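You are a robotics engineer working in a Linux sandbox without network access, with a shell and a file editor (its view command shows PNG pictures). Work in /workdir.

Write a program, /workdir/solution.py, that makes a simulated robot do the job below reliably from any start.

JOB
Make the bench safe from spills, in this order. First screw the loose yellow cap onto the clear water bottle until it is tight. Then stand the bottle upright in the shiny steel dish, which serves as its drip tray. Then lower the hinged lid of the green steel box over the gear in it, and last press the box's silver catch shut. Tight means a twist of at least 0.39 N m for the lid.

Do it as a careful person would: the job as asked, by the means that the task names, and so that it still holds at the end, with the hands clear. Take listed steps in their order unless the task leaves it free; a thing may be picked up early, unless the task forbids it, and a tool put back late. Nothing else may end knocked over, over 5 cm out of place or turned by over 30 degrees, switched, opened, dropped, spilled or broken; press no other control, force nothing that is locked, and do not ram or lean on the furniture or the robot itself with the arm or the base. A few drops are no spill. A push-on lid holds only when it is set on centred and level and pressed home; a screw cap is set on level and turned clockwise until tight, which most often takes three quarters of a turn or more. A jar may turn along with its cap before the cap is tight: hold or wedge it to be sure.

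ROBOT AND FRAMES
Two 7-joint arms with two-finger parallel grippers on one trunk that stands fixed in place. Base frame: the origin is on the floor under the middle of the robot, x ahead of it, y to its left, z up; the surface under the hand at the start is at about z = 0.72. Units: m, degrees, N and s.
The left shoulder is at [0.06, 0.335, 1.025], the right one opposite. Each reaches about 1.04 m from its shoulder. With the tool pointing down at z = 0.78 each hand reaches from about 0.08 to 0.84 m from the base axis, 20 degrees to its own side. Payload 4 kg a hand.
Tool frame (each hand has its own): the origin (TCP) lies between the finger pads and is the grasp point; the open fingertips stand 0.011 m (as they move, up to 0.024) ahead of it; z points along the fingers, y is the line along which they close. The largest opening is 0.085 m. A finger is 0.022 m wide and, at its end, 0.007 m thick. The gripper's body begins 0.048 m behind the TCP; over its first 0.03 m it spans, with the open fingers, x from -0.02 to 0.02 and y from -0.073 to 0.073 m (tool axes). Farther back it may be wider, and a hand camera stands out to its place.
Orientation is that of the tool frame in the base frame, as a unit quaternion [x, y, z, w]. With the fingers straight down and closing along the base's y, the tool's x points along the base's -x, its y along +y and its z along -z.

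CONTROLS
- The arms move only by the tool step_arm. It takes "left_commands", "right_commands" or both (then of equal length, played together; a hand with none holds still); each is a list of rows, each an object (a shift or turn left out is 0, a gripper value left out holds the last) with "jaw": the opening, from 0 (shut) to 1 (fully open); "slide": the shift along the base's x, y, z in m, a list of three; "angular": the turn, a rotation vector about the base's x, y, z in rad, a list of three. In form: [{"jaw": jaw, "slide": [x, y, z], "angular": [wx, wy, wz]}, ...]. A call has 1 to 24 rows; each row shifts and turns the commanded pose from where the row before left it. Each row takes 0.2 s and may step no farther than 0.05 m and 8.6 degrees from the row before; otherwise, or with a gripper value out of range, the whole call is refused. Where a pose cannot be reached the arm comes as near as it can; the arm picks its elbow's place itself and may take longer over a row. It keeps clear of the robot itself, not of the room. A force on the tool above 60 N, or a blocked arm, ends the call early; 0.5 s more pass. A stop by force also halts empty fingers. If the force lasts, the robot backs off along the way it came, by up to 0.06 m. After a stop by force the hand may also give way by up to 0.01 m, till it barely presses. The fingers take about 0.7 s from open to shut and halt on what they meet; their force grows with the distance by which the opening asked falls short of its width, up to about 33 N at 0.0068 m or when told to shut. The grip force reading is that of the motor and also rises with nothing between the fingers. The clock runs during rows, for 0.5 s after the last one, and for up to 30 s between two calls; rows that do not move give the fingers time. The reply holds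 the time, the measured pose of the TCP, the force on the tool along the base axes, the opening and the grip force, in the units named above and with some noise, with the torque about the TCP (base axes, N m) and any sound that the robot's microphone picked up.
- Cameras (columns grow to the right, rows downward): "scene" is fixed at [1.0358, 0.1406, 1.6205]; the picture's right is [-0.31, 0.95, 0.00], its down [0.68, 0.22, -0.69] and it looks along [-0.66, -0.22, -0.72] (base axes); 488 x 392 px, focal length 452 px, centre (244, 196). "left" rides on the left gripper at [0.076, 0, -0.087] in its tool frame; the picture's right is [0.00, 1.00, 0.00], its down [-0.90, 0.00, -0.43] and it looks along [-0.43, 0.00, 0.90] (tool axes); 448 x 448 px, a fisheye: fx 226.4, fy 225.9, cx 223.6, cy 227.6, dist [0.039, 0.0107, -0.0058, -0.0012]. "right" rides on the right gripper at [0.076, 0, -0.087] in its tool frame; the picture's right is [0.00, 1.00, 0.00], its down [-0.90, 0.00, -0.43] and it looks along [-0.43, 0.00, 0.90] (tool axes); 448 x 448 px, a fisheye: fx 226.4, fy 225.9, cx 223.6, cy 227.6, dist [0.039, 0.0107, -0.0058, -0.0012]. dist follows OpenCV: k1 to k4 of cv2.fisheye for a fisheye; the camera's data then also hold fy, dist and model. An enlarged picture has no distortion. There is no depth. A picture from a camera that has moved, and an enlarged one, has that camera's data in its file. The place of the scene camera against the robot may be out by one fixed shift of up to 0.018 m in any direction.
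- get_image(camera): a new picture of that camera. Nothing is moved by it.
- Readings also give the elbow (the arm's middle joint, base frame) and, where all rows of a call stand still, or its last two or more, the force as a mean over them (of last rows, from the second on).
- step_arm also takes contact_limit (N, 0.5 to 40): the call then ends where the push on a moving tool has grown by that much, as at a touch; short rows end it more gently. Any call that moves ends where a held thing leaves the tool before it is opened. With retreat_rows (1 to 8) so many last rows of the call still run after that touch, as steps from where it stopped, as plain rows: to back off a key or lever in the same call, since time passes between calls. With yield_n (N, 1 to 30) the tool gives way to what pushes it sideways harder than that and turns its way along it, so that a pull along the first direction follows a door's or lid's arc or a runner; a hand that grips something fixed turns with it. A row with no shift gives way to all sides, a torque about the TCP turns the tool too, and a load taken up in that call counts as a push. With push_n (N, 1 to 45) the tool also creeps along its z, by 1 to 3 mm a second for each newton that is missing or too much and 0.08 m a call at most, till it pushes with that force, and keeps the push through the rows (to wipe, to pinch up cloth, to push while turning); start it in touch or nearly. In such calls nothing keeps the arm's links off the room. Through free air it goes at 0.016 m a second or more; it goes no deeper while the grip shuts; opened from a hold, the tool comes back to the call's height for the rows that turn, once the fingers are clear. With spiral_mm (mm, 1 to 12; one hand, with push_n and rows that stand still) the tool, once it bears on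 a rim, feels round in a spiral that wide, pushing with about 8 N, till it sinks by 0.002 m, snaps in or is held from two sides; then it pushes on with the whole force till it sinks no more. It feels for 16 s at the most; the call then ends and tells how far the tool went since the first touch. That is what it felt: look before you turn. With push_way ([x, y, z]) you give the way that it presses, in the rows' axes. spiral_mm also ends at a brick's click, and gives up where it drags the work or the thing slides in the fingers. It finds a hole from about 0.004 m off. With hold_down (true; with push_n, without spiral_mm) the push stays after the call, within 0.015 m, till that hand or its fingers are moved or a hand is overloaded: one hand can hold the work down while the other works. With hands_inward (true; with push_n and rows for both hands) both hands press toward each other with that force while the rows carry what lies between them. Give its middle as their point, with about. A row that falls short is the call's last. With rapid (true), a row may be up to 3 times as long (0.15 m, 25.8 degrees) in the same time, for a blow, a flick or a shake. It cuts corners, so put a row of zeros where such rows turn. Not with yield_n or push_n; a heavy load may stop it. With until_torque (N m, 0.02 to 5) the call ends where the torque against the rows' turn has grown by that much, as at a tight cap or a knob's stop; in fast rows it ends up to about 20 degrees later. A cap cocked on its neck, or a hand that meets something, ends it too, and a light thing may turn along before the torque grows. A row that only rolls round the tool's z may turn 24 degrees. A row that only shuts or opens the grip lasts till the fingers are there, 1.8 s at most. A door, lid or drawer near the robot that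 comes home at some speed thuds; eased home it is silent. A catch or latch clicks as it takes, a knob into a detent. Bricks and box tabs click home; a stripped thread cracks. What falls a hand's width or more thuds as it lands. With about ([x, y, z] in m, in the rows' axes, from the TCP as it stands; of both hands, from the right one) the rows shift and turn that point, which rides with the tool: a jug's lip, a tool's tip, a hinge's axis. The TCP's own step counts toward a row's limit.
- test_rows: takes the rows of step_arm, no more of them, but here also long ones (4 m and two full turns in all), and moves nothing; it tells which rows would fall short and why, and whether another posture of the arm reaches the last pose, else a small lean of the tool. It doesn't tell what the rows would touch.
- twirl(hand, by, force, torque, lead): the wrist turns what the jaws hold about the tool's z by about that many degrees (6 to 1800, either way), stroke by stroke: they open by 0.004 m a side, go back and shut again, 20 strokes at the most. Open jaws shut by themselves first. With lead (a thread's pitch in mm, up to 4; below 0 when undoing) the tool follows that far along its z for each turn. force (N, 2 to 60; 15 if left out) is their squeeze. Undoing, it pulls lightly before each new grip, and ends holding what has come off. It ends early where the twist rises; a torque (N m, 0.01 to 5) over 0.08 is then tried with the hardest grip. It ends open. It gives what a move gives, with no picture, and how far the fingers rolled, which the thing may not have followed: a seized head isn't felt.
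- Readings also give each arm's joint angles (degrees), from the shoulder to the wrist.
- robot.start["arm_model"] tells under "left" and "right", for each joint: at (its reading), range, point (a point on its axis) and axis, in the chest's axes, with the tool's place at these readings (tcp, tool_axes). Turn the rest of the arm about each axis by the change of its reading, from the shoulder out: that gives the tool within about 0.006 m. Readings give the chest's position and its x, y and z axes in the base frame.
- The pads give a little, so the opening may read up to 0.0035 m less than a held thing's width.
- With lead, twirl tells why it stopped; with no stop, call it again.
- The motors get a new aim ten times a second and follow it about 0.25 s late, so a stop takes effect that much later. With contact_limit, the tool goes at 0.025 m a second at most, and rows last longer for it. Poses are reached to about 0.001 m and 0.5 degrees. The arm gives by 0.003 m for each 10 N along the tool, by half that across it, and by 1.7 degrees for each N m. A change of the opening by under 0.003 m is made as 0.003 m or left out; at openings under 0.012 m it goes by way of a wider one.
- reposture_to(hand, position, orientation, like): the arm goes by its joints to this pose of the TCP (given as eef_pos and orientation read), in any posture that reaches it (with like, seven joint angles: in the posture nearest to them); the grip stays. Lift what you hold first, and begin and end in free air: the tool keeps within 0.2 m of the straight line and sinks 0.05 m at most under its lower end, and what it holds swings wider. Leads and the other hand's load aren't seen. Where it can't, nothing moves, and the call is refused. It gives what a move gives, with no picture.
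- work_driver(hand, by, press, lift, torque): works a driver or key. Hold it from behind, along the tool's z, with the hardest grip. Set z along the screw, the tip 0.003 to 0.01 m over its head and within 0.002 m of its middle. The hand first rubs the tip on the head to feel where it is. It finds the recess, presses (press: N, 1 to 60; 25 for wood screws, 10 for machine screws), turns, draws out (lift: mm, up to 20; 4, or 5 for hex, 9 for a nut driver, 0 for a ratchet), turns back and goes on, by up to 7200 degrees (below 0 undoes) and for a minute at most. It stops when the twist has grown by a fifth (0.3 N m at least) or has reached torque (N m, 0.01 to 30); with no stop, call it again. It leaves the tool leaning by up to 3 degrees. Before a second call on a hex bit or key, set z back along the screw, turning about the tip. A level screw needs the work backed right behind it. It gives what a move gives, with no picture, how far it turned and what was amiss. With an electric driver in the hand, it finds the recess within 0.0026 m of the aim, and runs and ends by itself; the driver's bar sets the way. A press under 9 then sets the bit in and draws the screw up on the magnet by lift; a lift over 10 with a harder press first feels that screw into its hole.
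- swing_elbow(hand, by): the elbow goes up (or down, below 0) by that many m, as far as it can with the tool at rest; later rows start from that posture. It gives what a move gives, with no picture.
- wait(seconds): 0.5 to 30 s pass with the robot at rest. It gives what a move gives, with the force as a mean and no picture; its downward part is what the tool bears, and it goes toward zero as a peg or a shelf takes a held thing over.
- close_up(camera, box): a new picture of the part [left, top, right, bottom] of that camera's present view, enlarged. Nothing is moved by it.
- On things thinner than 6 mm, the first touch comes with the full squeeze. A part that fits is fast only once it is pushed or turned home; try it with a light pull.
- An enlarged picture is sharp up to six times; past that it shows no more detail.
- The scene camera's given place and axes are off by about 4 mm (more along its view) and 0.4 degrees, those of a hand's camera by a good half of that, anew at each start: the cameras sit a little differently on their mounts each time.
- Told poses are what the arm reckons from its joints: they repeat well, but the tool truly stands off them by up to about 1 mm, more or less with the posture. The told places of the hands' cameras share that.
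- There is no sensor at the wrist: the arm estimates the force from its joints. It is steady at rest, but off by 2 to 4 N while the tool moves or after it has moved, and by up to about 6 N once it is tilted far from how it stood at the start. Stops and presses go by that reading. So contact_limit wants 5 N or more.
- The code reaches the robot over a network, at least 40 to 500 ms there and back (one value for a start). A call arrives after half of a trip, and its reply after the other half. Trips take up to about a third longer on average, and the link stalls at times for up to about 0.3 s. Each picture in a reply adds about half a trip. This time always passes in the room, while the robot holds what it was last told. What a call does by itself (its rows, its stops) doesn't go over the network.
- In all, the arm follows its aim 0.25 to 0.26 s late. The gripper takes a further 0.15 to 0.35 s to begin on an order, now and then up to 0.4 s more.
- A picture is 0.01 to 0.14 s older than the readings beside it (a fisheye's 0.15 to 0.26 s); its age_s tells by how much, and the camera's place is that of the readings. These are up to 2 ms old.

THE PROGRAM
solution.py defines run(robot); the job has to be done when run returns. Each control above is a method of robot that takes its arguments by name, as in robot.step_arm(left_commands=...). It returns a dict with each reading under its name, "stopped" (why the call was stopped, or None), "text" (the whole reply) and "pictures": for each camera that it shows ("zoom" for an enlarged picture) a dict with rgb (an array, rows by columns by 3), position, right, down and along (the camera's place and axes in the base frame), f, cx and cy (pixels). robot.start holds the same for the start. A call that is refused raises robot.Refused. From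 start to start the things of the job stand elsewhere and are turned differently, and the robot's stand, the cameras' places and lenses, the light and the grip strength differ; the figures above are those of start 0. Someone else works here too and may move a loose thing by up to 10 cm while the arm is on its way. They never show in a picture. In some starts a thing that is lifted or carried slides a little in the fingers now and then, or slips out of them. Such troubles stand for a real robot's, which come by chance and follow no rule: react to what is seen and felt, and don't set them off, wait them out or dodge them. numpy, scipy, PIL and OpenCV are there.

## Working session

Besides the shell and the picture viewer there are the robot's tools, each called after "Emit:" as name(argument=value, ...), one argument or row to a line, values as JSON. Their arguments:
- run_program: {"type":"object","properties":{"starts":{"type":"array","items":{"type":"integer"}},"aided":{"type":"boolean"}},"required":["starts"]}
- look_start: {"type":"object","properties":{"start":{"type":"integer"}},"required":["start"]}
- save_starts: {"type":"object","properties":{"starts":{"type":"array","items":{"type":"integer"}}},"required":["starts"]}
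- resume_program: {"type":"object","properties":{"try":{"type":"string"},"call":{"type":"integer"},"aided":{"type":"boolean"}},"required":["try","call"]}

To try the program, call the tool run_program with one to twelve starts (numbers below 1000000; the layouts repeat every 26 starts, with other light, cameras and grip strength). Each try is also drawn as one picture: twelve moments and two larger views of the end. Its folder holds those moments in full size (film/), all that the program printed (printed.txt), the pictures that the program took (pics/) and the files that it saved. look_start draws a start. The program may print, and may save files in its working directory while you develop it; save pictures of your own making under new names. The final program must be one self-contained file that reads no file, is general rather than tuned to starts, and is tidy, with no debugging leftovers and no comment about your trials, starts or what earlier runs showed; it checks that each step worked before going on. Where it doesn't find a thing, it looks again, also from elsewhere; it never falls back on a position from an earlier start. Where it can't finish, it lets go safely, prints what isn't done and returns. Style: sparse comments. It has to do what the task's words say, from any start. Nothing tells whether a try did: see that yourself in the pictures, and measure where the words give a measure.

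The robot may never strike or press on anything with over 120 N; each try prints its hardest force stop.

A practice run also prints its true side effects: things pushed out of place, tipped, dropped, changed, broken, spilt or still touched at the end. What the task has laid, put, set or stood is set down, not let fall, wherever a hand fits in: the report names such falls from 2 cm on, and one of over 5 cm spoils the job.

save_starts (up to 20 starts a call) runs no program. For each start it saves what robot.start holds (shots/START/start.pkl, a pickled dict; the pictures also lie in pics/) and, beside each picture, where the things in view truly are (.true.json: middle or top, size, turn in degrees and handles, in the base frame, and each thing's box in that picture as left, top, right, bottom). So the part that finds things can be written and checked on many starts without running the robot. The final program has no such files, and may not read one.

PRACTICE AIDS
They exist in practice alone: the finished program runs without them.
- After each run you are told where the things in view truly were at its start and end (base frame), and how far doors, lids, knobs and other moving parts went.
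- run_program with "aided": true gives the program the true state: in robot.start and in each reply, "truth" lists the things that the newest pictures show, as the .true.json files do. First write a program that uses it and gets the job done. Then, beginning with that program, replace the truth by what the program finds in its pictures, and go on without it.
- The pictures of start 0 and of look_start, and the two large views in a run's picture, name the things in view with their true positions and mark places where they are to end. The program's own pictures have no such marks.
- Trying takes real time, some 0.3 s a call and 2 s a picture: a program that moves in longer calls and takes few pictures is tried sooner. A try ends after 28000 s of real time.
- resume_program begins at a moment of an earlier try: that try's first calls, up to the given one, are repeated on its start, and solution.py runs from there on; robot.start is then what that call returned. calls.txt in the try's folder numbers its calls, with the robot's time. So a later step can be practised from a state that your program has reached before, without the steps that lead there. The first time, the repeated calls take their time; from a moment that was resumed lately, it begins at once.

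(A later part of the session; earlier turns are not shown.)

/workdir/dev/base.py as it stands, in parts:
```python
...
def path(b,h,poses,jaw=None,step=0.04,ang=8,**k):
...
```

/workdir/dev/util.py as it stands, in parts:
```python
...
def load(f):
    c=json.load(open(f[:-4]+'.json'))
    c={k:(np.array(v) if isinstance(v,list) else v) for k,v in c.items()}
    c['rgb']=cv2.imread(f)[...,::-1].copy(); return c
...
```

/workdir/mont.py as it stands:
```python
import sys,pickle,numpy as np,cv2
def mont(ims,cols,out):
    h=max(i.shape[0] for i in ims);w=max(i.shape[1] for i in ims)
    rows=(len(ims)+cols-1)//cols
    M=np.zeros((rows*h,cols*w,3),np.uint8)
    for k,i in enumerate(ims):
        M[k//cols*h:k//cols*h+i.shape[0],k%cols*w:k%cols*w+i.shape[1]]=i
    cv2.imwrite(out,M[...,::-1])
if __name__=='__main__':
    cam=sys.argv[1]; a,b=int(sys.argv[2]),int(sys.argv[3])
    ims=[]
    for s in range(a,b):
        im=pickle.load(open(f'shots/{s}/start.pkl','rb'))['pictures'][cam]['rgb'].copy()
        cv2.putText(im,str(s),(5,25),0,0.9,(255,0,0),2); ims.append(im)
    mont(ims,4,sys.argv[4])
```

```bash
cd /workdir; sed -n 420,800p dev/job.py; cat dev/logger.py
```

```text
        return max(sorted(range(0, 271, 15), key=lambda yaw: abs(yaw - CAPPING_YAW)), key=clearance)

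    def pick_cap(self):
        left = self.left
        rot = tool(self.pick_yaw())
        left.open_to(0.052)
        left.go(at_height(self.cap, CARRY_Z), rot)
        for height in (0.15, 0.07, 0.05):
            left.go(at_height(self.cap, TABLE + height), rot)
            cap = self.measure_cap(left, left.look(), self.cap)
            if cap is None or apart(cap, self.cap) > 0.015:
                raise Setback("the cap is no longer where it lay")
            self.cap = at_height(cap, self.cap[2])
        if not left.feel(at_height(self.cap, TABLE + 0.012), rot) or left.pos[2] > TABLE + 0.026:
            raise Setback("the fingers did not come down on the bench around the cap")
        left.go(at_height(self.cap, left.pos[2] + 0.004), rot)
        left.open_to(0)
        if abs(left.width - 2 * CAP_R) > 0.004:
            raise Setback("the fingers missed the cap")
        self.holding_cap = True
        left.rise(CARRY_Z, step=0.02)

    def cap_in_hand(self, pic):
        left = self.left
        guess = np.r_[left.pos + left.rot.apply([0, 0, 0.018]), (left.rot * tool(0).inv()).as_rotvec()]
        pose, share = fit([pic], yellow, cap_outline, guess, [0.006, 0.002, 0.006, 0, 0.2, 0], [0.012, *CLOSE_ROUNDS])
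        if share < 0.5 or abs(left.width - 2 * CAP_R) > 0.004:
            raise Setback("the cap is not held as it should be")
        return pose

    def line_up_cap(self, neck, height):
        """Holds the cap level and centred this far above the neck ring; gives how far it is below the TCP."""
        left = self.left
        for _ in range(5):
            pic = left.zoom(left.look(), (neck + left.pos) / 2, 0.036)
            cap = self.cap_in_hand(pic)
            ring, share = fit([pic], yellow, ring_outline, level(neck), [0.002, 0.002, 0.0007, 0, 0, 0],
                              CLOSE_ROUNDS[1:])
            goal = at_height(ring if share > 0.6 else neck, neck[2] + height)
            turn = about_z(CAPPING_YAW) * Rot.from_rotvec(cap[3:]).inv()
            if turn.magnitude() < 0.035:
                turn = Rot.identity()
                if apart(goal, cap) < 0.0005 and abs(goal[2] - cap[2]) < 0.002:
                    break
            left.go(goal + turn.apply(left.pos - cap[:3]), turn * left.rot, step=0.008, turn=4)
        return left.pos[2] - cap[2]

    def seat_cap(self, neck):
        left = self.left
        left.go(at_height(neck, CARRY_Z), tool(CAPPING_YAW), step=0.02)
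        half_way = neck[2] + (CAP_SEATED + CAP_ON_RIM) / 2
        for attempt in range(3):
            hang = self.line_up_cap(neck, CAP_ON_RIM + 0.014)
            if not left.feel(at_height(left.pos, neck[2] + hang + CAP_SEATED - 0.007)):
                raise Setback("the cap met no neck")
            if attempt == 2 and left.pos[2] - hang > half_way:
                left.play([{}] * 3, push_n=8, spiral_mm=4)
            if left.pos[2] - hang < half_way:
                left.open_to(0.047)
                self.holding_cap, self.capped = False, True
                return
            left.go(left.pos + 0.014 * UP, step=0.008)
        raise Setback("the cap does not go onto the neck")

    def cap_on_neck(self, guess):
        left = self.left
        pose, share = fit([left.zoom(left.look(), guess, 0.026)], yellow, cap_top_outline, level(guess),
                          [0.004, 0.004, 0.004, 0, 0, 0], CLOSE_ROUNDS)
        if share < 0.7:
            raise Setback("the cap does not sit on the neck")
        return pose[:3]

    def tighten(self, neck):
        left = self.left
        start = self.cap_on_neck(neck + CAP_SEATED * UP)
        left.go_exactly(at_height(neck, start[2] + 0.0195), tool(CAPPING_YAW), step=0.008)
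        for _ in range(3):
            reply = left.call("twirl", hand="left", by=540, force=20, torque=TORQUE, lead=3)
            if "rose to the torque" in reply["text"]:
                break
        else:
            raise Setback(f"the cap does not tighten: {reply['stopped']}")
        left.open_to(0.047)
        left.go(at_height(neck, start[2] + 0.0195), tool(CAPPING_YAW))
        end = self.cap_on_neck(neck + CAP_TIGHT * UP)
        if start[2] - end[2] < 0.0015 and end[2] - neck[2] > CAP_TIGHT + 0.001:
            raise Setback("the cap binds before it is down")
        left.open_to(FULL_OPENING)
        left.rise(1.08)

    # ------------------------------------------------------------ the four steps

    def screw_cap_on(self):
        self.survey()
        self.grip_bottle()
        self.move_to_work_spot()
        if self.capped:
            neck = self.bottle + RING_Z * UP
            self.left.open_to(0.047)
            self.left.go(at_height(neck, CARRY_Z), tool(CAPPING_YAW))
            neck = at_height(self.cap_on_neck(neck + CAP_SEATED * UP), neck[2])
        else:
            neck = self.measure_neck()
            self.pick_cap()
            self.seat_cap(neck)
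        self.tighten(neck)

    def stand_in_dish(self):
        left, right = self.left, self.right
        if not self.holding_bottle:
            self.survey()
            self.grip_bottle()
        left.go(*DISH_LOOKOUT)
        hover = (DISH_H - DISH_FLOOR + 0.025) * UP
        right.go(right.pos + (DISH_H + 0.025) * UP, step=0.012)
        for _ in range(4):
            self.carry_bottle(self.dish + hover, hold_yaw(self.dish), 0.018)
            score = sum(dish_score(hand.look()) for hand in (left, right))
            seen = peaks(score, self.dish[2], 0.55, near=self.dish)
            if not seen:
                raise Setback("cannot see the dish under the bottle")
            moved, self.dish = apart(seen[0], self.dish), seen[0]
            if moved < 0.012:
                break
        self.carry_bottle(self.dish + hover, hold_yaw(self.dish), 0.008)
        if abs(self.lower_bottle(self.dish)) > 0.007:
            raise Setback("the bottle does not stand on the floor of the dish")
        self.release_bottle()
        self.back_off_bottle()
        foot = self.measure_bottle(right, right.look(), self.dish)
        right.rise(1.05)
        if foot is None or apart(foot, self.dish) > 0.022:
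            raise Setback("the bottle does not stand upright in the dish")

    def view_box(self):
        """Looks at the box from above; gives whether its lid is down."""
        left, pics = self.left, []
        left.rise(1.03)
        middle = at_height(placed(self.box, [-BOX_DEPTH / 2, 0, 0]), 1.03)
        for yaw in sorted((90, 270), key=lambda yaw: abs(yaw - heading(left.rot))):
            left.go(middle + 0.076 * toward(yaw), tool(yaw))
            pics.append(left.look())
        fits = {angle: self.measure_box(pics, angle) for angle in (0, LID_OPEN)}
        covered = {angle: self.lid_cover(pics, box, angle) * share for angle, (box, share) in fits.items()}
        angle = max(covered, key=covered.get)
        if covered[angle] < 0.5:
            raise Setback("cannot make out the box")
        self.box = fits[angle][0]
        return angle == 0

    @staticmethod
    def lid_cover(pics, box, angle):
        """The share of the lid's face that looks olive, were it at this angle."""
        reach, across = np.mgrid[0.02:0.15:0.01, -0.1:0.101:0.01].reshape(2, -1)
        t = np.radians(angle)
        points = placed(box, np.c_[-reach * np.cos(t), across, reach * np.sin(t)])
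        return np.mean([sample(olive(pic), project(pic, points)[None]) > 0.3 for pic in pics])

    def check_box_in_place(self, lid_angle):
        box, share = self.measure_box([self.left.look()], lid_angle, self.box)
        if share < 0.3 or apart(box, self.box) > 0.008:
            raise Setback("the box is no longer where it stood")

    def lower_lid(self):
        left = self.left
        left.open_to(0.043)
        if self.view_box():
            return
        tcp, rot = lid_pose(self.box, LID_OPEN)
        around_tab = tcp - rot.apply([0, 0.01, 0])
        left.go(around_tab - rot.apply([0, 0, 0.06]), rot)
        self.check_box_in_place(LID_OPEN)
        if left.feel(around_tab, rot):
            raise Setback("the fingers met the lid's edge")
        left.open_to(0.022)
        left.follow([lid_pose(self.box, a) for a in np.arange(LID_OPEN, 17, -3)], step=0.01)
        left.follow([lid_pose(self.box, a) for a in (*np.arange(16.5, 5, -1.5), *np.arange(5, -1.1, -0.5))],
                    step=0.005)
        left.open_to(0.043)
        left.go(left.pos - 0.03 * toward(np.degrees(self.box[5])), step=0.01)
        if not self.view_box():
            raise Setback("the lid is still up")

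    def catch_is_shut(self):
        left = self.left
        yaw = np.degrees(self.box[5])
        pivot = placed(self.box, [CATCH_X, 0, 0.007])
        left.go(pivot + 0.085 * UP, tool(yaw + 180))
        pose, share = fit([left.zoom(left.look(), pivot, 0.03)], not_olive, tongue_outline, level(pivot, yaw),
                          [0.003, 0.003, 0, 0, 0, 0.3], [0.005, 0.003, 0.002, 0.0015])
        return share > 0.7 and abs(np.degrees(pose[5]) - yaw) < 4

    def shut_catch(self):
        left = self.left
        if left.width > 0.06 and not self.view_box():
            raise Setback("the lid is up")
        left.open_to(0)
        on_lid = placed(self.box, [CATCH_X + 0.02, -0.035, 0.003]) + 0.0244 * UP
        left.go(on_lid + 0.08 * UP, catch_pose(self.box, 0, 0)[1])
        self.check_box_in_place(0)
        left.go(on_lid + 0.012 * UP)
        if not left.feel(on_lid - 0.012 * UP) or abs(left.pos[2] - on_lid[2]) > 0.005:
            raise Setback("the lid does not lie flat on the box")
        z = left.pos[2] + 0.0012
        for end in (96, 102):
            left.rise(z + 0.03)
            tcp, rot = catch_pose(self.box, 0, z, gap=0.009)
            left.go(tcp + 0.03 * UP, rot)
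            if left.feel(tcp, rot):
                raise Setback("the fingers met the catch from above")
            sweep = [catch_pose(self.box, a, z) for a in np.linspace(0, end, 25)]
            left.play(left.rows_through(sweep, 0.003, 8), contact_limit=8)
            left.go(left.pos - 0.008 * toward(heading(left.rot) - 90), step=0.004)
            left.rise(z + 0.04)
            if self.catch_is_shut():
                left.rise(1.05)
                return
        raise Setback("the catch is not shut")

    # ------------------------------------------------------------ letting go

    def let_go(self):
        """Sets down whatever is held and takes both hands clear."""
        left, right = self.left, self.right
        if self.holding_cap and left.width > 0.008:
            left.rise(CARRY_Z)
            left.go(at_height(self.cap, CARRY_Z), tool(self.pick_yaw()), step=0.02)
            left.go(at_height(self.cap, TABLE + 0.05), step=0.02)
            left.feel(at_height(self.cap, TABLE + 0.012))
        self.holding_cap = False
        if left.pos[2] < 1.0:
            left.open_to(0.047)
        left.rise(1.08)
        left.open_to(FULL_OPENING)
        if self.holding_bottle:
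            if right.pos[2] > TABLE + GRIP_Z + 0.003:
                right.feel(at_height(right.pos, TABLE + GRIP_Z - 0.005))
            self.release_bottle()
        if right.pos[2] < 0.95:
            right.open_to(FULL_OPENING)
            self.back_off_bottle()
        right.rise(1.08)


def run(robot):
    job = Job(robot)
    steps = [("screw the cap on", job.screw_cap_on), ("stand the bottle in the dish", job.stand_in_dish),
             ("lower the box's lid", job.lower_lid), ("press the catch shut", job.shut_catch)]
    for number, (what, step) in enumerate(steps):
        for _ in range(ATTEMPTS):
            try:
                step()
                break
            except (Setback, robot.Refused) as trouble:
                print(f"Trying to {what}: {trouble}")
            try:
                job.let_go()
            except (Setback, robot.Refused) as trouble:
                print(f"Letting go: {trouble}")
        else:
            print("Not done: " + "; ".join(name for name, _ in steps[number:]))
            return
    print("Done: the bottle is capped and in its dish, the box is shut and latched.")


import pickle, sys, traceback
_run, _fit, _LOG, _F = run, fit, [], open('dev.txt','w')
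def _say(*a): print(*a,file=_F,flush=True)
def _where():
    f=sys._getframe(); names=[]
    while f:
        if type(f.f_locals.get('self')).__name__=='Job': names.append(f.f_code.co_name)
        f=f.f_back
    return '/'.join(names[::-1][1:] or names)
def fit(pics,feature,outline,start,sigma,reaches,**k):
    p,q=_fit(pics,feature,outline,start,sigma,reaches,**k)
    _say('FIT',_where(),len(_LOG)-1,feature.__name__,np.round(p[:3],4),'d',np.round((p[:3]-start[:3])*1000,1),'rot',np.round(np.degrees((Rot.from_rotvec(start[3:]).inv()*Rot.from_rotvec(p[3:])).as_rotvec()),1),'q %.2f'%q)
    return p,q
class _Proxy:
    def __init__(s,r): s.r=r; s.start=r.start; s.Refused=r.Refused; s.last=r.start; s.T={}; s.shown={}; s.n=0; s.tr(r.start)
    def tr(s,o):
        T={t['name']:t for t in o.get('truth') or []}; s.T.update(T)
        for n,t in T.items():
            if n in('water bottle','lid','steel parts dish','green steel battery box','battery box lid','battery box catch'):
                v=np.r_[np.array(t['centre'])*1000,t.get('tilt',t.get('now'))]
                if n not in s.shown or np.abs(v-s.shown[n]).max()>1.2: s.shown[n]=v; _say('TRUE',n,v.round(1).tolist())
        return list(T)
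    def __getattr__(s,name):
        def f(**k):
            s.n+=1
            try: o=getattr(s.r,name)(**k)
            except s.Refused as e: _say('REFUSED',s.n,name,e); raise
            if 'left_eef_pos' in o:
                s.last=o; h=k.get('hand') or ('left' if 'left_commands' in k else 'right')
                ex=[l for l in o['text'].split('\n') if not l.startswith(('t:','left_','right_','chest','truth'))]
                _say('CALL',s.n,_where(),name,h,'t',o['t'],o[h+'_eef_pos'],'w',o[h+'_width'],'F',o[h+'_ft_force'],'j',np.round(o[h+'_joint angles']).astype(int).tolist(),('EXTRA %s'%ex) if ex else '')
            else:
                fresh=s.tr(o); c=k['camera']
                _LOG.append(dict(tag=_where()+('_zoom' if name=='close_up' else ''),cam=c,pic=o['pictures']['zoom' if name=='close_up' else c],truth=dict(s.T),fresh=fresh,pose=(s.last[c+'_eef_pos'],s.last[c+'_orientation']) if c!='scene' else None,t=s.last['t'],call=s.n))
            return o
        return f
def run(robot):
    import builtins
    globals()['print']=lambda *a,**k:(builtins.print(*a,**k),None if k else builtins.print('PRINT',*a,file=_F,flush=True))
    try: _run(_Proxy(robot))
    finally: pickle.dump(_LOG,open('log.pkl','wb'))
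```

```bash
cd /workdir; grep -v "^CALL" runs/018_start11/dev.txt | head -110 | cut -c1-220
```

```text
TRUE water bottle [457.0, -216.0, 826.0, 0.0]
TRUE steel parts dish [677.0, -333.0, 741.0, 0.0]
TRUE battery box lid [646.0, 251.0, 870.0, 105.0]
TRUE battery box catch [453.0, 246.0, 799.0, 90.0]
TRUE green steel battery box [534.0, 250.0, 757.0, 0.0]
TRUE lid [520.0, 0.0, 726.0, 0.0]
FIT survey/search_cap/measure_cap 1 yellow [0.5175 0.0065 0.7392] d [-2.5  6.5 12.7] rot [0. 0. 0.] q 1.00
FIT survey/measure_box 1 olive [0.6231 0.2495 0.79  ] d [ 1.1 -0.5  0. ] rot [ 0.   0.  -0.2] q 0.67
FIT survey/search_bottle/measure_bottle/measure_ring 3 yellow [ 0.4581 -0.2174  0.9203] d [0.1 0.6 0.8] rot [0. 0. 0.] q 1.00
FIT grip_bottle/measure_bottle/measure_ring 7 yellow [ 0.458  -0.2161  0.9209] d [-0.   1.3  1.4] rot [0. 0. 0.] q 0.90
FIT grip_bottle/measure_bottle/measure_ring 9 yellow [ 0.4576 -0.2158  0.9215] d [-0.4  0.3  2. ] rot [0. 0. 0.] q 0.77
FIT grip_bottle/measure_bottle/measure_ring 11 yellow [ 0.4577 -0.2151  0.9211] d [0.1 0.7 1.6] rot [0. 0. 0.] q 0.73
FIT grip_bottle/measure_bottle/measure_ring 13 yellow [ 0.459  -0.2186  0.9194] d [ 1.3 -2.8 -0.1] rot [0. 0. 0.] q 0.83
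FIT grip_bottle/measure_bottle/measure_ring 15 yellow [ 0.4592 -0.219   0.9193] d [ 1.5 -3.2 -0.2] rot [0. 0. 0.] q 0.85
FIT grip_bottle/shut_on_bottle/measure_label 17 green [ 0.4586 -0.2183  0.8357] d [ 1.4 -1.8 -0.1] rot [ 0. -0. -0.] q 0.87
TRUE water bottle [457.0, -216.0, 841.0, 0.0]
FIT move_to_work_spot/carry_bottle/bottle_in_hand/measure_label 19 green [ 0.4575 -0.2167  0.8498] d [ 0.  -0.9 -0.7] rot [0.  0.1 0. ] q 0.87
TRUE water bottle [420.0, -179.0, 841.0, 0.0]
FIT move_to_work_spot/lower_bottle/carry_bottle/bottle_in_hand/measure_label 21 green [ 0.4202 -0.1802  0.8495] d [ 0.2 -0.9 -0.1] rot [-0.  -0.3  0. ] q 0.89
TRUE water bottle [420.0, -179.0, 835.0, 0.0]
FIT move_to_work_spot/lower_bottle/bottle_in_hand/measure_label 23 green [ 0.4202 -0.1798  0.8433] d [ 0.2 -0.7 -0.4] rot [ 0.  -0.1 -0. ] q 0.89
TRUE water bottle [420.0, -179.0, 827.0, 0.0]
FIT move_to_work_spot/shut_on_bottle/measure_label 25 green [ 0.4205 -0.1802  0.835 ] d [ 0.5 -0.7 -0.1] rot [ 0. -0.  0.] q 0.92
FIT measure_neck 27 yellow [ 0.4199 -0.1807  0.9218] d [-0.1 -1.2  2.3] rot [0. 0. 0.] q 0.88
FIT measure_neck 29 yellow [ 0.4207 -0.1777  0.9215] d [0.7 1.8 2. ] rot [0. 0. 0.] q 0.93
FIT pick_cap/measure_cap 31 yellow [ 5.193e-01 -6.000e-04  7.271e-01] d [ 1.8 -7.1  0.6] rot [0. 0. 0.] q 1.00
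FIT pick_cap/measure_cap 33 yellow [ 5.192e-01 -7.000e-04  7.273e-01] d [-0.1 -0.1  0.8] rot [0. 0. 0.] q 1.00
FIT pick_cap/measure_cap 35 yellow [ 5.191e-01 -6.000e-04  7.268e-01] d [-0.1  0.   0.3] rot [0. 0. 0.] q 1.00
TRUE lid [422.0, -179.0, 983.0, 0.0]
FIT seat_cap/line_up_cap/cap_in_hand 37 yellow [ 0.4218 -0.1789  0.9817] d [ 0.7  1.4 -1.1] rot [ 0.  -1.8  0. ] q 0.67
FIT seat_cap/line_up_cap 37 yellow [ 0.4202 -0.1791  0.9195] d [-0.1  0.1 -0. ] rot [0. 0. 0.] q 0.95
TRUE lid [420.0, -179.0, 955.0, 0.0]
FIT seat_cap/line_up_cap/cap_in_hand 39 yellow [ 0.4205 -0.1786  0.954 ] d [ 1.2  1.3 -1. ] rot [-0.  -0.9  0. ] q 0.68
FIT seat_cap/line_up_cap 39 yellow [ 0.4203 -0.1793  0.9194] d [ 0.  -0.1 -0.1] rot [0. 0. 0.] q 0.95
FIT seat_cap/line_up_cap/cap_in_hand 41 yellow [ 0.4208 -0.1794  0.9529] d [ 1.2  1.6 -0.7] rot [ 0.  -1.3 -0. ] q 0.67
FIT seat_cap/line_up_cap 41 yellow [ 0.4203 -0.1791  0.9195] d [ 0.   0.2 -0. ] rot [0. 0. 0.] q 0.93
FIT seat_cap/line_up_cap/cap_in_hand 43 yellow [ 0.419  -0.1794  0.954 ] d [ 0.7  1.1 -1.4] rot [ 0.  -0.5  0. ] q 0.67
FIT seat_cap/line_up_cap 43 yellow [ 0.4198 -0.1794  0.9194] d [-0.5 -0.2 -0.1] rot [0. 0. 0.] q 0.93
FIT seat_cap/line_up_cap/cap_in_hand 45 yellow [ 0.4207 -0.1794  0.9529] d [ 0.9  1.4 -0.8] rot [-0.  -1.6 -0. ] q 0.68
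FIT seat_cap/line_up_cap 45 yellow [ 0.4201 -0.1791  0.9195] d [-0.2  0.1 -0. ] rot [0. 0. 0.] q 0.93
TRUE lid [420.0, -179.0, 933.0, 0.0]
FIT tighten/cap_on_neck 47 yellow [ 0.4195 -0.1795  0.9325] d [-0.8 -0.2 -0.5] rot [0. 0. 0.] q 1.00
TRUE lid [420.0, -179.0, 930.0, 0.0]
FIT tighten/cap_on_neck 49 yellow [ 0.4197 -0.1791  0.9289] d [-0.5  0.2 -1.1] rot [0. 0. 0.] q 1.00
TRUE water bottle [420.0, -180.0, 893.0, 0.0]
TRUE lid [420.0, -180.0, 997.0, 0.0]
FIT carry_bottle/bottle_in_hand/measure_label 51 green [ 0.4199 -0.1806  0.902 ] d [ 0.1 -0.2  0. ] rot [ 0.  -0.7 -0. ] q 0.87
TRUE water bottle [680.0, -336.0, 894.0, 1.0]
TRUE lid [681.0, -335.0, 997.0, 1.0]
FIT carry_bottle/bottle_in_hand/measure_label 55 green [ 0.6807 -0.3366  0.9027] d [0.4 0.1 0.5] rot [ 0.  -0.7 -0. ] q 0.89
TRUE water bottle [679.0, -332.0, 893.0, 1.0]
TRUE lid [680.0, -330.0, 997.0, 1.0]
FIT lower_bottle/carry_bottle/bottle_in_hand/measure_label 57 green [ 0.6794 -0.3318  0.9022] d [ 0.7 -0.2  0.4] rot [-0.  -0.7  0. ] q 0.85
TRUE water bottle [680.0, -332.0, 848.0, 1.0]
TRUE lid [681.0, -331.0, 951.0, 1.0]
FIT lower_bottle/bottle_in_hand/measure_label 59 green [ 0.6802 -0.3318  0.8567] d [0.3 0.6 0.3] rot [-0.  -1.4  0. ] q 0.87
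TRUE water bottle [680.0, -333.0, 840.0, 0.0]
TRUE lid [680.0, -333.0, 944.0, 0.0]
FIT measure_bottle/measure_cap 61 yellow [ 0.6836 -0.3292  0.9493] d [3.6 2.8 2.3] rot [0. 0. 0.] q 0.38
PRINT Trying to stand the bottle in the dish: the bottle does not stand upright in the dish
FIT survey/measure_box 62 olive [0.6202 0.2483 0.79  ] d [-7.8  0.3  0. ] rot [ 0.   0.  -0.6] q 0.62
FIT survey/search_bottle/measure_bottle/measure_ring 64 yellow [ 0.6921 -0.3338  0.9218] d [-9.9  0.2  2.3] rot [0. 0. 0.] q 0.81
PRINT Trying to stand the bottle in the dish: cannot find the cap
FIT survey/measure_box 71 olive [0.6205 0.2485 0.79  ] d [0.5 0.5 0. ] rot [ 0.   0.  -0.3] q 0.66
FIT survey/search_bottle/measure_bottle/measure_ring 73 yellow [ 0.6922 -0.3338  0.9218] d [-9.8  0.2  2.3] rot [0. 0. 0.] q 0.81
PRINT Trying to stand the bottle in the dish: cannot find the cap
FIT survey/measure_box 80 olive [0.6202 0.2484 0.79  ] d [0.2 0.4 0. ] rot [ 0.   0.  -0.5] q 0.62
FIT survey/search_bottle/measure_bottle/measure_ring 82 yellow [ 0.6921 -0.3337  0.9219] d [-9.9  0.3  2.4] rot [0. 0. 0.] q 0.81
PRINT Trying to stand the bottle in the dish: cannot find the cap
FIT survey/measure_box 89 olive [0.6203 0.2487 0.79  ] d [0.3 0.7 0. ] rot [ 0.   0.  -0.4] q 0.63
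FIT survey/search_bottle/measure_bottle/measure_ring 91 yellow [ 0.6921 -0.3336  0.9216] d [-9.9  0.4  2.1] rot [0. 0. 0.] q 0.81
PRINT Trying to stand the bottle in the dish: cannot find the cap
FIT survey/measure_box 98 olive [0.6207 0.2483 0.79  ] d [0.7 0.3 0. ] rot [ 0.   0.  -0.5] q 0.55
FIT survey/search_bottle/measure_bottle/measure_ring 100 yellow [ 0.6922 -0.3337  0.9216] d [-9.8  0.3  2.1] rot [0. 0. 0.] q 0.81
PRINT Trying to stand the bottle in the dish: cannot find the cap
PRINT Not done: stand the bottle in the dish; lower the box's lid; press the catch shut
```

```bash
cd /workdir; cat dev/lg.py dev/tv.py; cat runs/018_start11/printed.txt | head; ls runs/018_start11
```

```text
import sys,pickle,cv2,numpy as np
sys.path.insert(0,'/workdir')
from mont import mont
# usage: lg.py out cols tags(comma) dirs...
out,cols,tags=sys.argv[1],int(sys.argv[2]),sys.argv[3].split(',')
ims=[]
for d in sys.argv[4:]:
    L=pickle.load(open(d+'/log.pkl','rb'))
    for t in tags:
        e=[e for e in L if e['tag']==t]
        if not e: ims.append(np.zeros((448,448,3),np.uint8)); continue
        im=e[-1]['pic']['rgb'].copy(); cv2.putText(im,d.split('_')[-1][5:]+' '+t,(5,18),0,0.6,(255,0,0),2); ims.append(im)
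mont(ims,cols,out)
import sys,glob,pickle,time
sys.path.insert(0,'/workdir/dev'); sys.path.insert(0,'/workdir')
from vision import *
from mont import mont
np.set_printoptions(precision=1,suppress=True,linewidth=200)
DIRS=sorted(glob.glob('/workdir/runs/017_*'))+['/workdir/runs/016_start1']
def logs(dirs=None):
    for d in dirs or DIRS:
        yield d.split('start')[-1],pickle.load(open(d+'/log.pkl','rb'))
def get(L,tag,k=-1):
    e=[e for e in L if e['tag']==tag]; return e[k] if e else None
def C(e,n): return np.array(e['truth'][n]['centre'])
def draw(pic,outline,pose,im=None,col=(255,0,0)):
    im=pic['rgb'].copy() if im is None else im
    for u,v in edge_normals(pic,outline,pose)[1]: cv2.circle(im,(int(round(u*8)),int(round(v*8))),8,col,-1,shift=3)
    return im
def calib(L):
    Q=[];R=[]
    for tag in ['ring180','ring0']:
        e=get(L,tag+'_zoom',0); P=at_height(C(e,'water bottle'),TABLE+RING_Z)
        p,q=fit([e['pic']],yellow,ring_outline,level(P),[.01,.01,.01,0,0,0],[0.007,0.004,0.002,0.0012]); Q.append(p[:3]); R.append(Rot.from_quat(e['pose'][1]))
    neck=at_height(np.mean(Q,0),TABLE+RING_Z)
    return np.mean([r.inv().apply(neck-q) for r,q in zip(R,Q)],0),neck-P
def cp(e,t): return dict(e['pic'],position=e['pic']['position']+Rot.from_quat(e['pose'][1]).apply(t))
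Trying to stand the bottle in the dish: the bottle does not stand upright in the dish
Trying to stand the bottle in the dish: cannot find the cap
Trying to stand the bottle in the dish: cannot find the cap
Trying to stand the bottle in the dish: cannot find the cap
Trying to stand the bottle in the dish: cannot find the cap
Trying to stand the bottle in the dish: cannot find the cap
Not done: stand the bottle in the dish; lower the box's lid; press the catch shut
calls.txt
dev.txt
film
film.png
log.pkl
pics
printed.txt
solution.py
```

```bash
cd /workdir; cat > /tmp/v.py <<'E'
import sys,pickle,cv2,numpy as np
sys.path.insert(0,'/workdir')
from mont import mont
# usage: v.py out cols dir idx,idx,...  [dir idx...]
out,cols=sys.argv[1],int(sys.argv[2]); ims=[]
a=sys.argv[3:]
for d,ix in zip(a[::2],a[1::2]):
    L=pickle.load(open(d+'/log.pkl','rb'))
    for i in ix.split(','):
        e=L[int(i)]; im=cv2.resize(e['pic']['rgb'],(448,448)); cv2.putText(im,d.split('start')[-1]+' #'+i+' '+e['tag'][-34:],(5,18),0,0.5,(255,0,0),2); ims.append(im)
mont(ims,cols,out)
E
cp /tmp/v.py dev/v.py; python3 dev/v.py pics/a.png 4 runs/018_start11 52,53,60,61,63,64,13,15; grep -v "^CALL" runs/018_start12/dev.txt | head -90 | cut -c1-200
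```

```text
TRUE water bottle [481.0, -151.0, 826.0, 0.0]
TRUE steel parts dish [545.0, -306.0, 741.0, 0.0]
TRUE battery box lid [596.0, 251.0, 870.0, 105.0]
TRUE battery box catch [403.0, 246.0, 799.0, 90.0]
TRUE green steel battery box [484.0, 250.0, 757.0, 0.0]
FIT survey/search_bottle/measure_bottle/measure_ring 1 yellow [0.642  0.2589 0.9181] d [-2.   2.9 -1.4] rot [0. 0. 0.] q 0.10
FIT survey/search_bottle/measure_bottle/measure_ring 2 yellow [0.5292 0.1562 0.9184] d [-0.8  2.2 -1.1] rot [0. 0. 0.] q 0.07
FIT survey/search_bottle/measure_bottle/measure_ring 3 yellow [0.6764 0.0213 0.9199] d [2.4 3.3 0.4] rot [0. 0. 0.] q 0.17
FIT survey/search_cap/measure_cap 4 yellow [0.4671 0.0034 0.739 ] d [-0.9  5.4 12.5] rot [0. 0. 0.] q 1.00
FIT survey/measure_box 4 olive [0.571  0.2466 0.79  ] d [1.  0.6 0. ] rot [0.  0.  0.1] q 0.89
FIT survey/search_bottle/measure_bottle/measure_ring 6 yellow [ 0.4837 -0.1559  0.9181] d [ 1.7  2.1 -1.4] rot [0. 0. 0.] q 0.98
TRUE lid [470.0, 0.0, 726.0, 0.0]
FIT grip_bottle/measure_bottle/measure_ring 10 yellow [ 0.4807 -0.1452  0.9217] d [-3.  10.7  2.2] rot [0. 0. 0.] q 0.83
FIT grip_bottle/measure_bottle/measure_ring 12 yellow [ 0.4788 -0.1405  0.9195] d [-1.9  4.7 -0. ] rot [0. 0. 0.] q 0.77
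FIT grip_bottle/measure_bottle/measure_ring 14 yellow [ 0.4779 -0.1375  0.9197] d [-1.   3.   0.2] rot [0. 0. 0.] q 0.67
FIT grip_bottle/measure_bottle/measure_ring 16 yellow [ 0.479  -0.1412  0.9183] d [ 0.2 -0.7 -1.2] rot [0. 0. 0.] q 0.71
FIT grip_bottle/measure_bottle/measure_ring 18 yellow [ 0.4778 -0.1377  0.9201] d [-1.1  2.8  0.6] rot [0. 0. 0.] q 0.60
FIT grip_bottle/shut_on_bottle/measure_label 20 green [ 0.4788 -0.143   0.8343] d [ 0.1 -2.  -1.4] rot [0. 0. 0.] q 0.90
FIT measure_neck 22 yellow [ 0.4791 -0.1536  0.9166] d [  0.4 -12.6  -2.9] rot [0. 0. 0.] q 0.90
FIT measure_neck 24 yellow [ 0.4798 -0.1518  0.9188] d [  1.1 -10.8  -0.7] rot [0. 0. 0.] q 0.86
FIT pick_cap/measure_cap 26 yellow [ 0.4675 -0.0028  0.7293] d [ 0.4 -6.2  2.8] rot [0. 0. 0.] q 1.00
FIT pick_cap/measure_cap 28 yellow [ 0.4677 -0.0027  0.7287] d [0.1 0.1 2.2] rot [0. 0. 0.] q 1.00
FIT pick_cap/measure_cap 30 yellow [ 0.4674 -0.0026  0.7288] d [-0.3  0.1  2.3] rot [0. 0. 0.] q 1.00
TRUE lid [482.0, -150.0, 982.0, 0.0]
FIT seat_cap/line_up_cap/cap_in_hand 32 yellow [ 0.4799 -0.1512  0.9826] d [-0.   1.6  0.9] rot [-0.  -1.3 -0. ] q 0.72
FIT seat_cap/line_up_cap 32 yellow [ 0.4797 -0.1522  0.9195] d [0.2 0.4 0. ] rot [0. 0. 0.] q 0.93
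TRUE lid [482.0, -151.0, 953.0, 0.0]
FIT seat_cap/line_up_cap/cap_in_hand 34 yellow [ 0.4796 -0.1524  0.9544] d [0.1 1.1 1.2] rot [-0.  -2.4  0. ] q 0.78
FIT seat_cap/line_up_cap 34 yellow [ 0.4797 -0.1522  0.9195] d [ 0.3  0.5 -0. ] rot [0. 0. 0.] q 0.93
TRUE lid [482.0, -151.0, 952.0, 2.0]
FIT seat_cap/line_up_cap/cap_in_hand 36 yellow [ 0.4793 -0.1526  0.9536] d [-0.1  1.2  0.9] rot [-0.  -1.6  0. ] q 0.79
FIT seat_cap/line_up_cap 36 yellow [ 0.4797 -0.1521  0.9196] d [0.2 0.5 0.1] rot [0. 0. 0.] q 0.95
FIT seat_cap/line_up_cap/cap_in_hand 38 yellow [ 0.4799 -0.1519  0.9528] d [0.2 1.3 0.8] rot [-0.  -1.6  0. ] q 0.78
FIT seat_cap/line_up_cap 38 yellow [ 0.4796 -0.1521  0.9195] d [0.1 0.6 0. ] rot [0. 0. 0.] q 0.93
TRUE lid [481.0, -151.0, 933.0, 0.0]
FIT tighten/cap_on_neck 40 yellow [ 0.4788 -0.1527  0.9345] d [-0.7 -0.   1.5] rot [0. 0. 0.] q 1.00
TRUE lid [481.0, -151.0, 930.0, 0.0]
FIT tighten/cap_on_neck 42 yellow [ 0.4794 -0.1529  0.9308] d [-0.1 -0.2  0.8] rot [0. 0. 0.] q 1.00
TRUE water bottle [482.0, -151.0, 894.0, 0.0]
TRUE lid [482.0, -151.0, 997.0, 0.0]
FIT carry_bottle/bottle_in_hand/measure_label 44 green [ 0.4797 -0.1418  0.902 ] d [ 0.3 -0.6 -1.2] rot [-0.  -0.6 -0. ] q 0.89
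TRUE water bottle [544.0, -320.0, 894.0, 1.0]
TRUE lid [544.0, -317.0, 997.0, 1.0]
FIT carry_bottle/bottle_in_hand/measure_label 48 green [ 0.5454 -0.3093  0.9018] d [-0.5 -0.3 -0.9] rot [-0.   0.3  0. ] q 0.90
TRUE water bottle [541.0, -317.0, 894.0, 0.0]
TRUE lid [541.0, -316.0, 997.0, 0.0]
FIT lower_bottle/carry_bottle/bottle_in_hand/measure_label 50 green [ 0.5419 -0.3064  0.9023] d [-0.8  0.1 -1. ] rot [0.  0.1 0. ] q 0.87
TRUE water bottle [540.0, -316.0, 848.0, 0.0]
TRUE lid [541.0, -315.0, 952.0, 0.0]
FIT lower_bottle/bottle_in_hand/measure_label 52 green [ 0.5417 -0.3056  0.857 ] d [-0.5 -0.4 -0.5] rot [ 0.  -0.3  0. ] q 0.89
TRUE water bottle [541.0, -316.0, 840.0, 0.0]
TRUE lid [541.0, -316.0, 944.0, 0.0]
FIT measure_bottle/measure_cap 54 yellow [ 0.5437 -0.2995  0.9495] d [1.7 6.5 2.5] rot [0. 0. 0.] q 0.44
PRINT Trying to stand the bottle in the dish: the bottle does not stand upright in the dish
FIT survey/search_bottle/measure_bottle/measure_ring 56 yellow [0.6418 0.2584 0.9179] d [-2.2  2.4 -1.6] rot [0. 0. 0.] q 0.10
FIT survey/search_bottle/measure_bottle/measure_ring 57 yellow [0.675  0.0211 0.9213] d [ 1.  -0.9  1.8] rot [0. 0. 0.] q 0.21
FIT survey/search_bottle/measure_bottle/measure_ring 58 yellow [0.5285 0.1549 0.9178] d [-1.5  2.9 -1.7] rot [0. 0. 0.] q 0.07
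FIT survey/measure_box 58 olive [0.5705 0.2464 0.79  ] d [0.5 0.4 0. ] rot [0.  0.  0.1] q 0.87
FIT survey/search_bottle/measure_bottle/measure_ring 60 yellow [ 0.5468 -0.3177  0.9255] d [-5.2 -1.7  6. ] rot [0. 0. 0.] q 0.90
PRINT Trying to stand the bottle in the dish: cannot find the cap
FIT survey/search_bottle/measure_bottle/measure_ring 68 yellow [0.6753 0.0206 0.9207] d [1.3 0.6 1.2] rot [0. 0. 0.] q 0.24
FIT survey/search_bottle/measure_bottle/measure_ring 69 yellow [0.6408 0.2583 0.919 ] d [-1.2  4.3 -0.5] rot [0. 0. 0.] q 0.10
FIT survey/search_bottle/measure_bottle/measure_ring 70 yellow [0.5283 0.1553 0.9183] d [-1.7  1.3 -1.2] rot [0. 0. 0.] q 0.07
FIT survey/measure_box 70 olive [0.5701 0.2464 0.79  ] d [0.1 0.4 0. ] rot [0. 0. 0.] q 0.90
FIT survey/search_bottle/measure_bottle/measure_ring 72 yellow [ 0.5466 -0.318   0.9256] d [-5.4 -0.   6.1] rot [0. 0. 0.] q 0.93
PRINT Trying to stand the bottle in the dish: cannot find the cap
FIT survey/search_bottle/measure_bottle/measure_ring 80 yellow [0.6417 0.2586 0.9177] d [-2.3  2.6 -1.8] rot [0. 0. 0.] q 0.07
FIT survey/search_bottle/measure_bottle/measure_ring 81 yellow [0.6762 0.0207 0.92  ] d [2.2 2.7 0.5] rot [0. 0. 0.] q 0.26
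FIT survey/search_bottle/measure_bottle/measure_ring 82 yellow [0.5285 0.1554 0.9184] d [-1.5  1.4 -1.1] rot [0. 0. 0.] q 0.07
FIT survey/measure_box 82 olive [0.5705 0.2463 0.79  ] d [2.5 0.3 0. ] rot [0.  0.  0.1] q 0.89
FIT survey/search_bottle/measure_bottle/measure_ring 84 yellow [ 0.5466 -0.3177  0.925 ] d [-5.4  0.3  5.5] rot [0. 0. 0.] q 0.90
PRINT Trying to stand the bottle in the dish: cannot find the cap
FIT survey/search_bottle/measure_bottle/measure_ring 92 yellow [0.6415 0.2582 0.9175] d [-2.5  2.2 -2. ] rot [0. 0. 0.] q 0.10
FIT survey/search_bottle/measure_bottle/measure_ring 93 yellow [0.5286 0.1548 0.9179] d [-1.4  2.8 -1.6] rot [0. 0. 0.] q 0.07
FIT survey/search_bottle/measure_bottle/measure_ring 94 yellow [0.676  0.0203 0.921 ] d [-0.  -1.7  1.5] rot [0. 0. 0.] q 0.19
FIT survey/measure_box 94 olive [0.5703 0.2461 0.79  ] d [0.3 0.1 0. ] rot [0.  0.  0.2] q 0.89
FIT survey/search_bottle/measure_bottle/measure_ring 96 yellow [ 0.5468 -0.3177  0.9252] d [-5.2 -1.7  5.7] rot [0. 0. 0.] q 0.93
PRINT Trying to stand the bottle in the dish: cannot find the cap
FIT survey/search_bottle/measure_bottle/measure_ring 104 yellow [0.6748 0.0213 0.9209] d [ 0.8 -0.7  1.4] rot [0. 0. 0.] q 0.21
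FIT survey/search_bottle/measure_bottle/measure_ring 105 yellow [0.6416 0.2587 0.9177] d [-2.4  2.7 -1.8] rot [0. 0. 0.] q 0.07
FIT survey/search_bottle/measure_bottle/measure_ring 106 yellow [0.5282 0.1552 0.9183] d [-1.8  1.2 -1.2] rot [0. 0. 0.] q 0.07
FIT survey/measure_box 106 olive [0.5702 0.2463 0.79  ] d [0.2 0.3 0. ] rot [0.  0.  0.1] q 0.88
FIT survey/search_bottle/measure_bottle/measure_ring 108 yellow [ 0.5467 -0.3179  0.9254] d [-5.3 -1.9  5.9] rot [0. 0. 0.] q 0.90
PRINT Trying to stand the bottle in the dish: cannot find the cap
PRINT Not done: stand the bottle in the dish; lower the box's lid; press the catch shut
```

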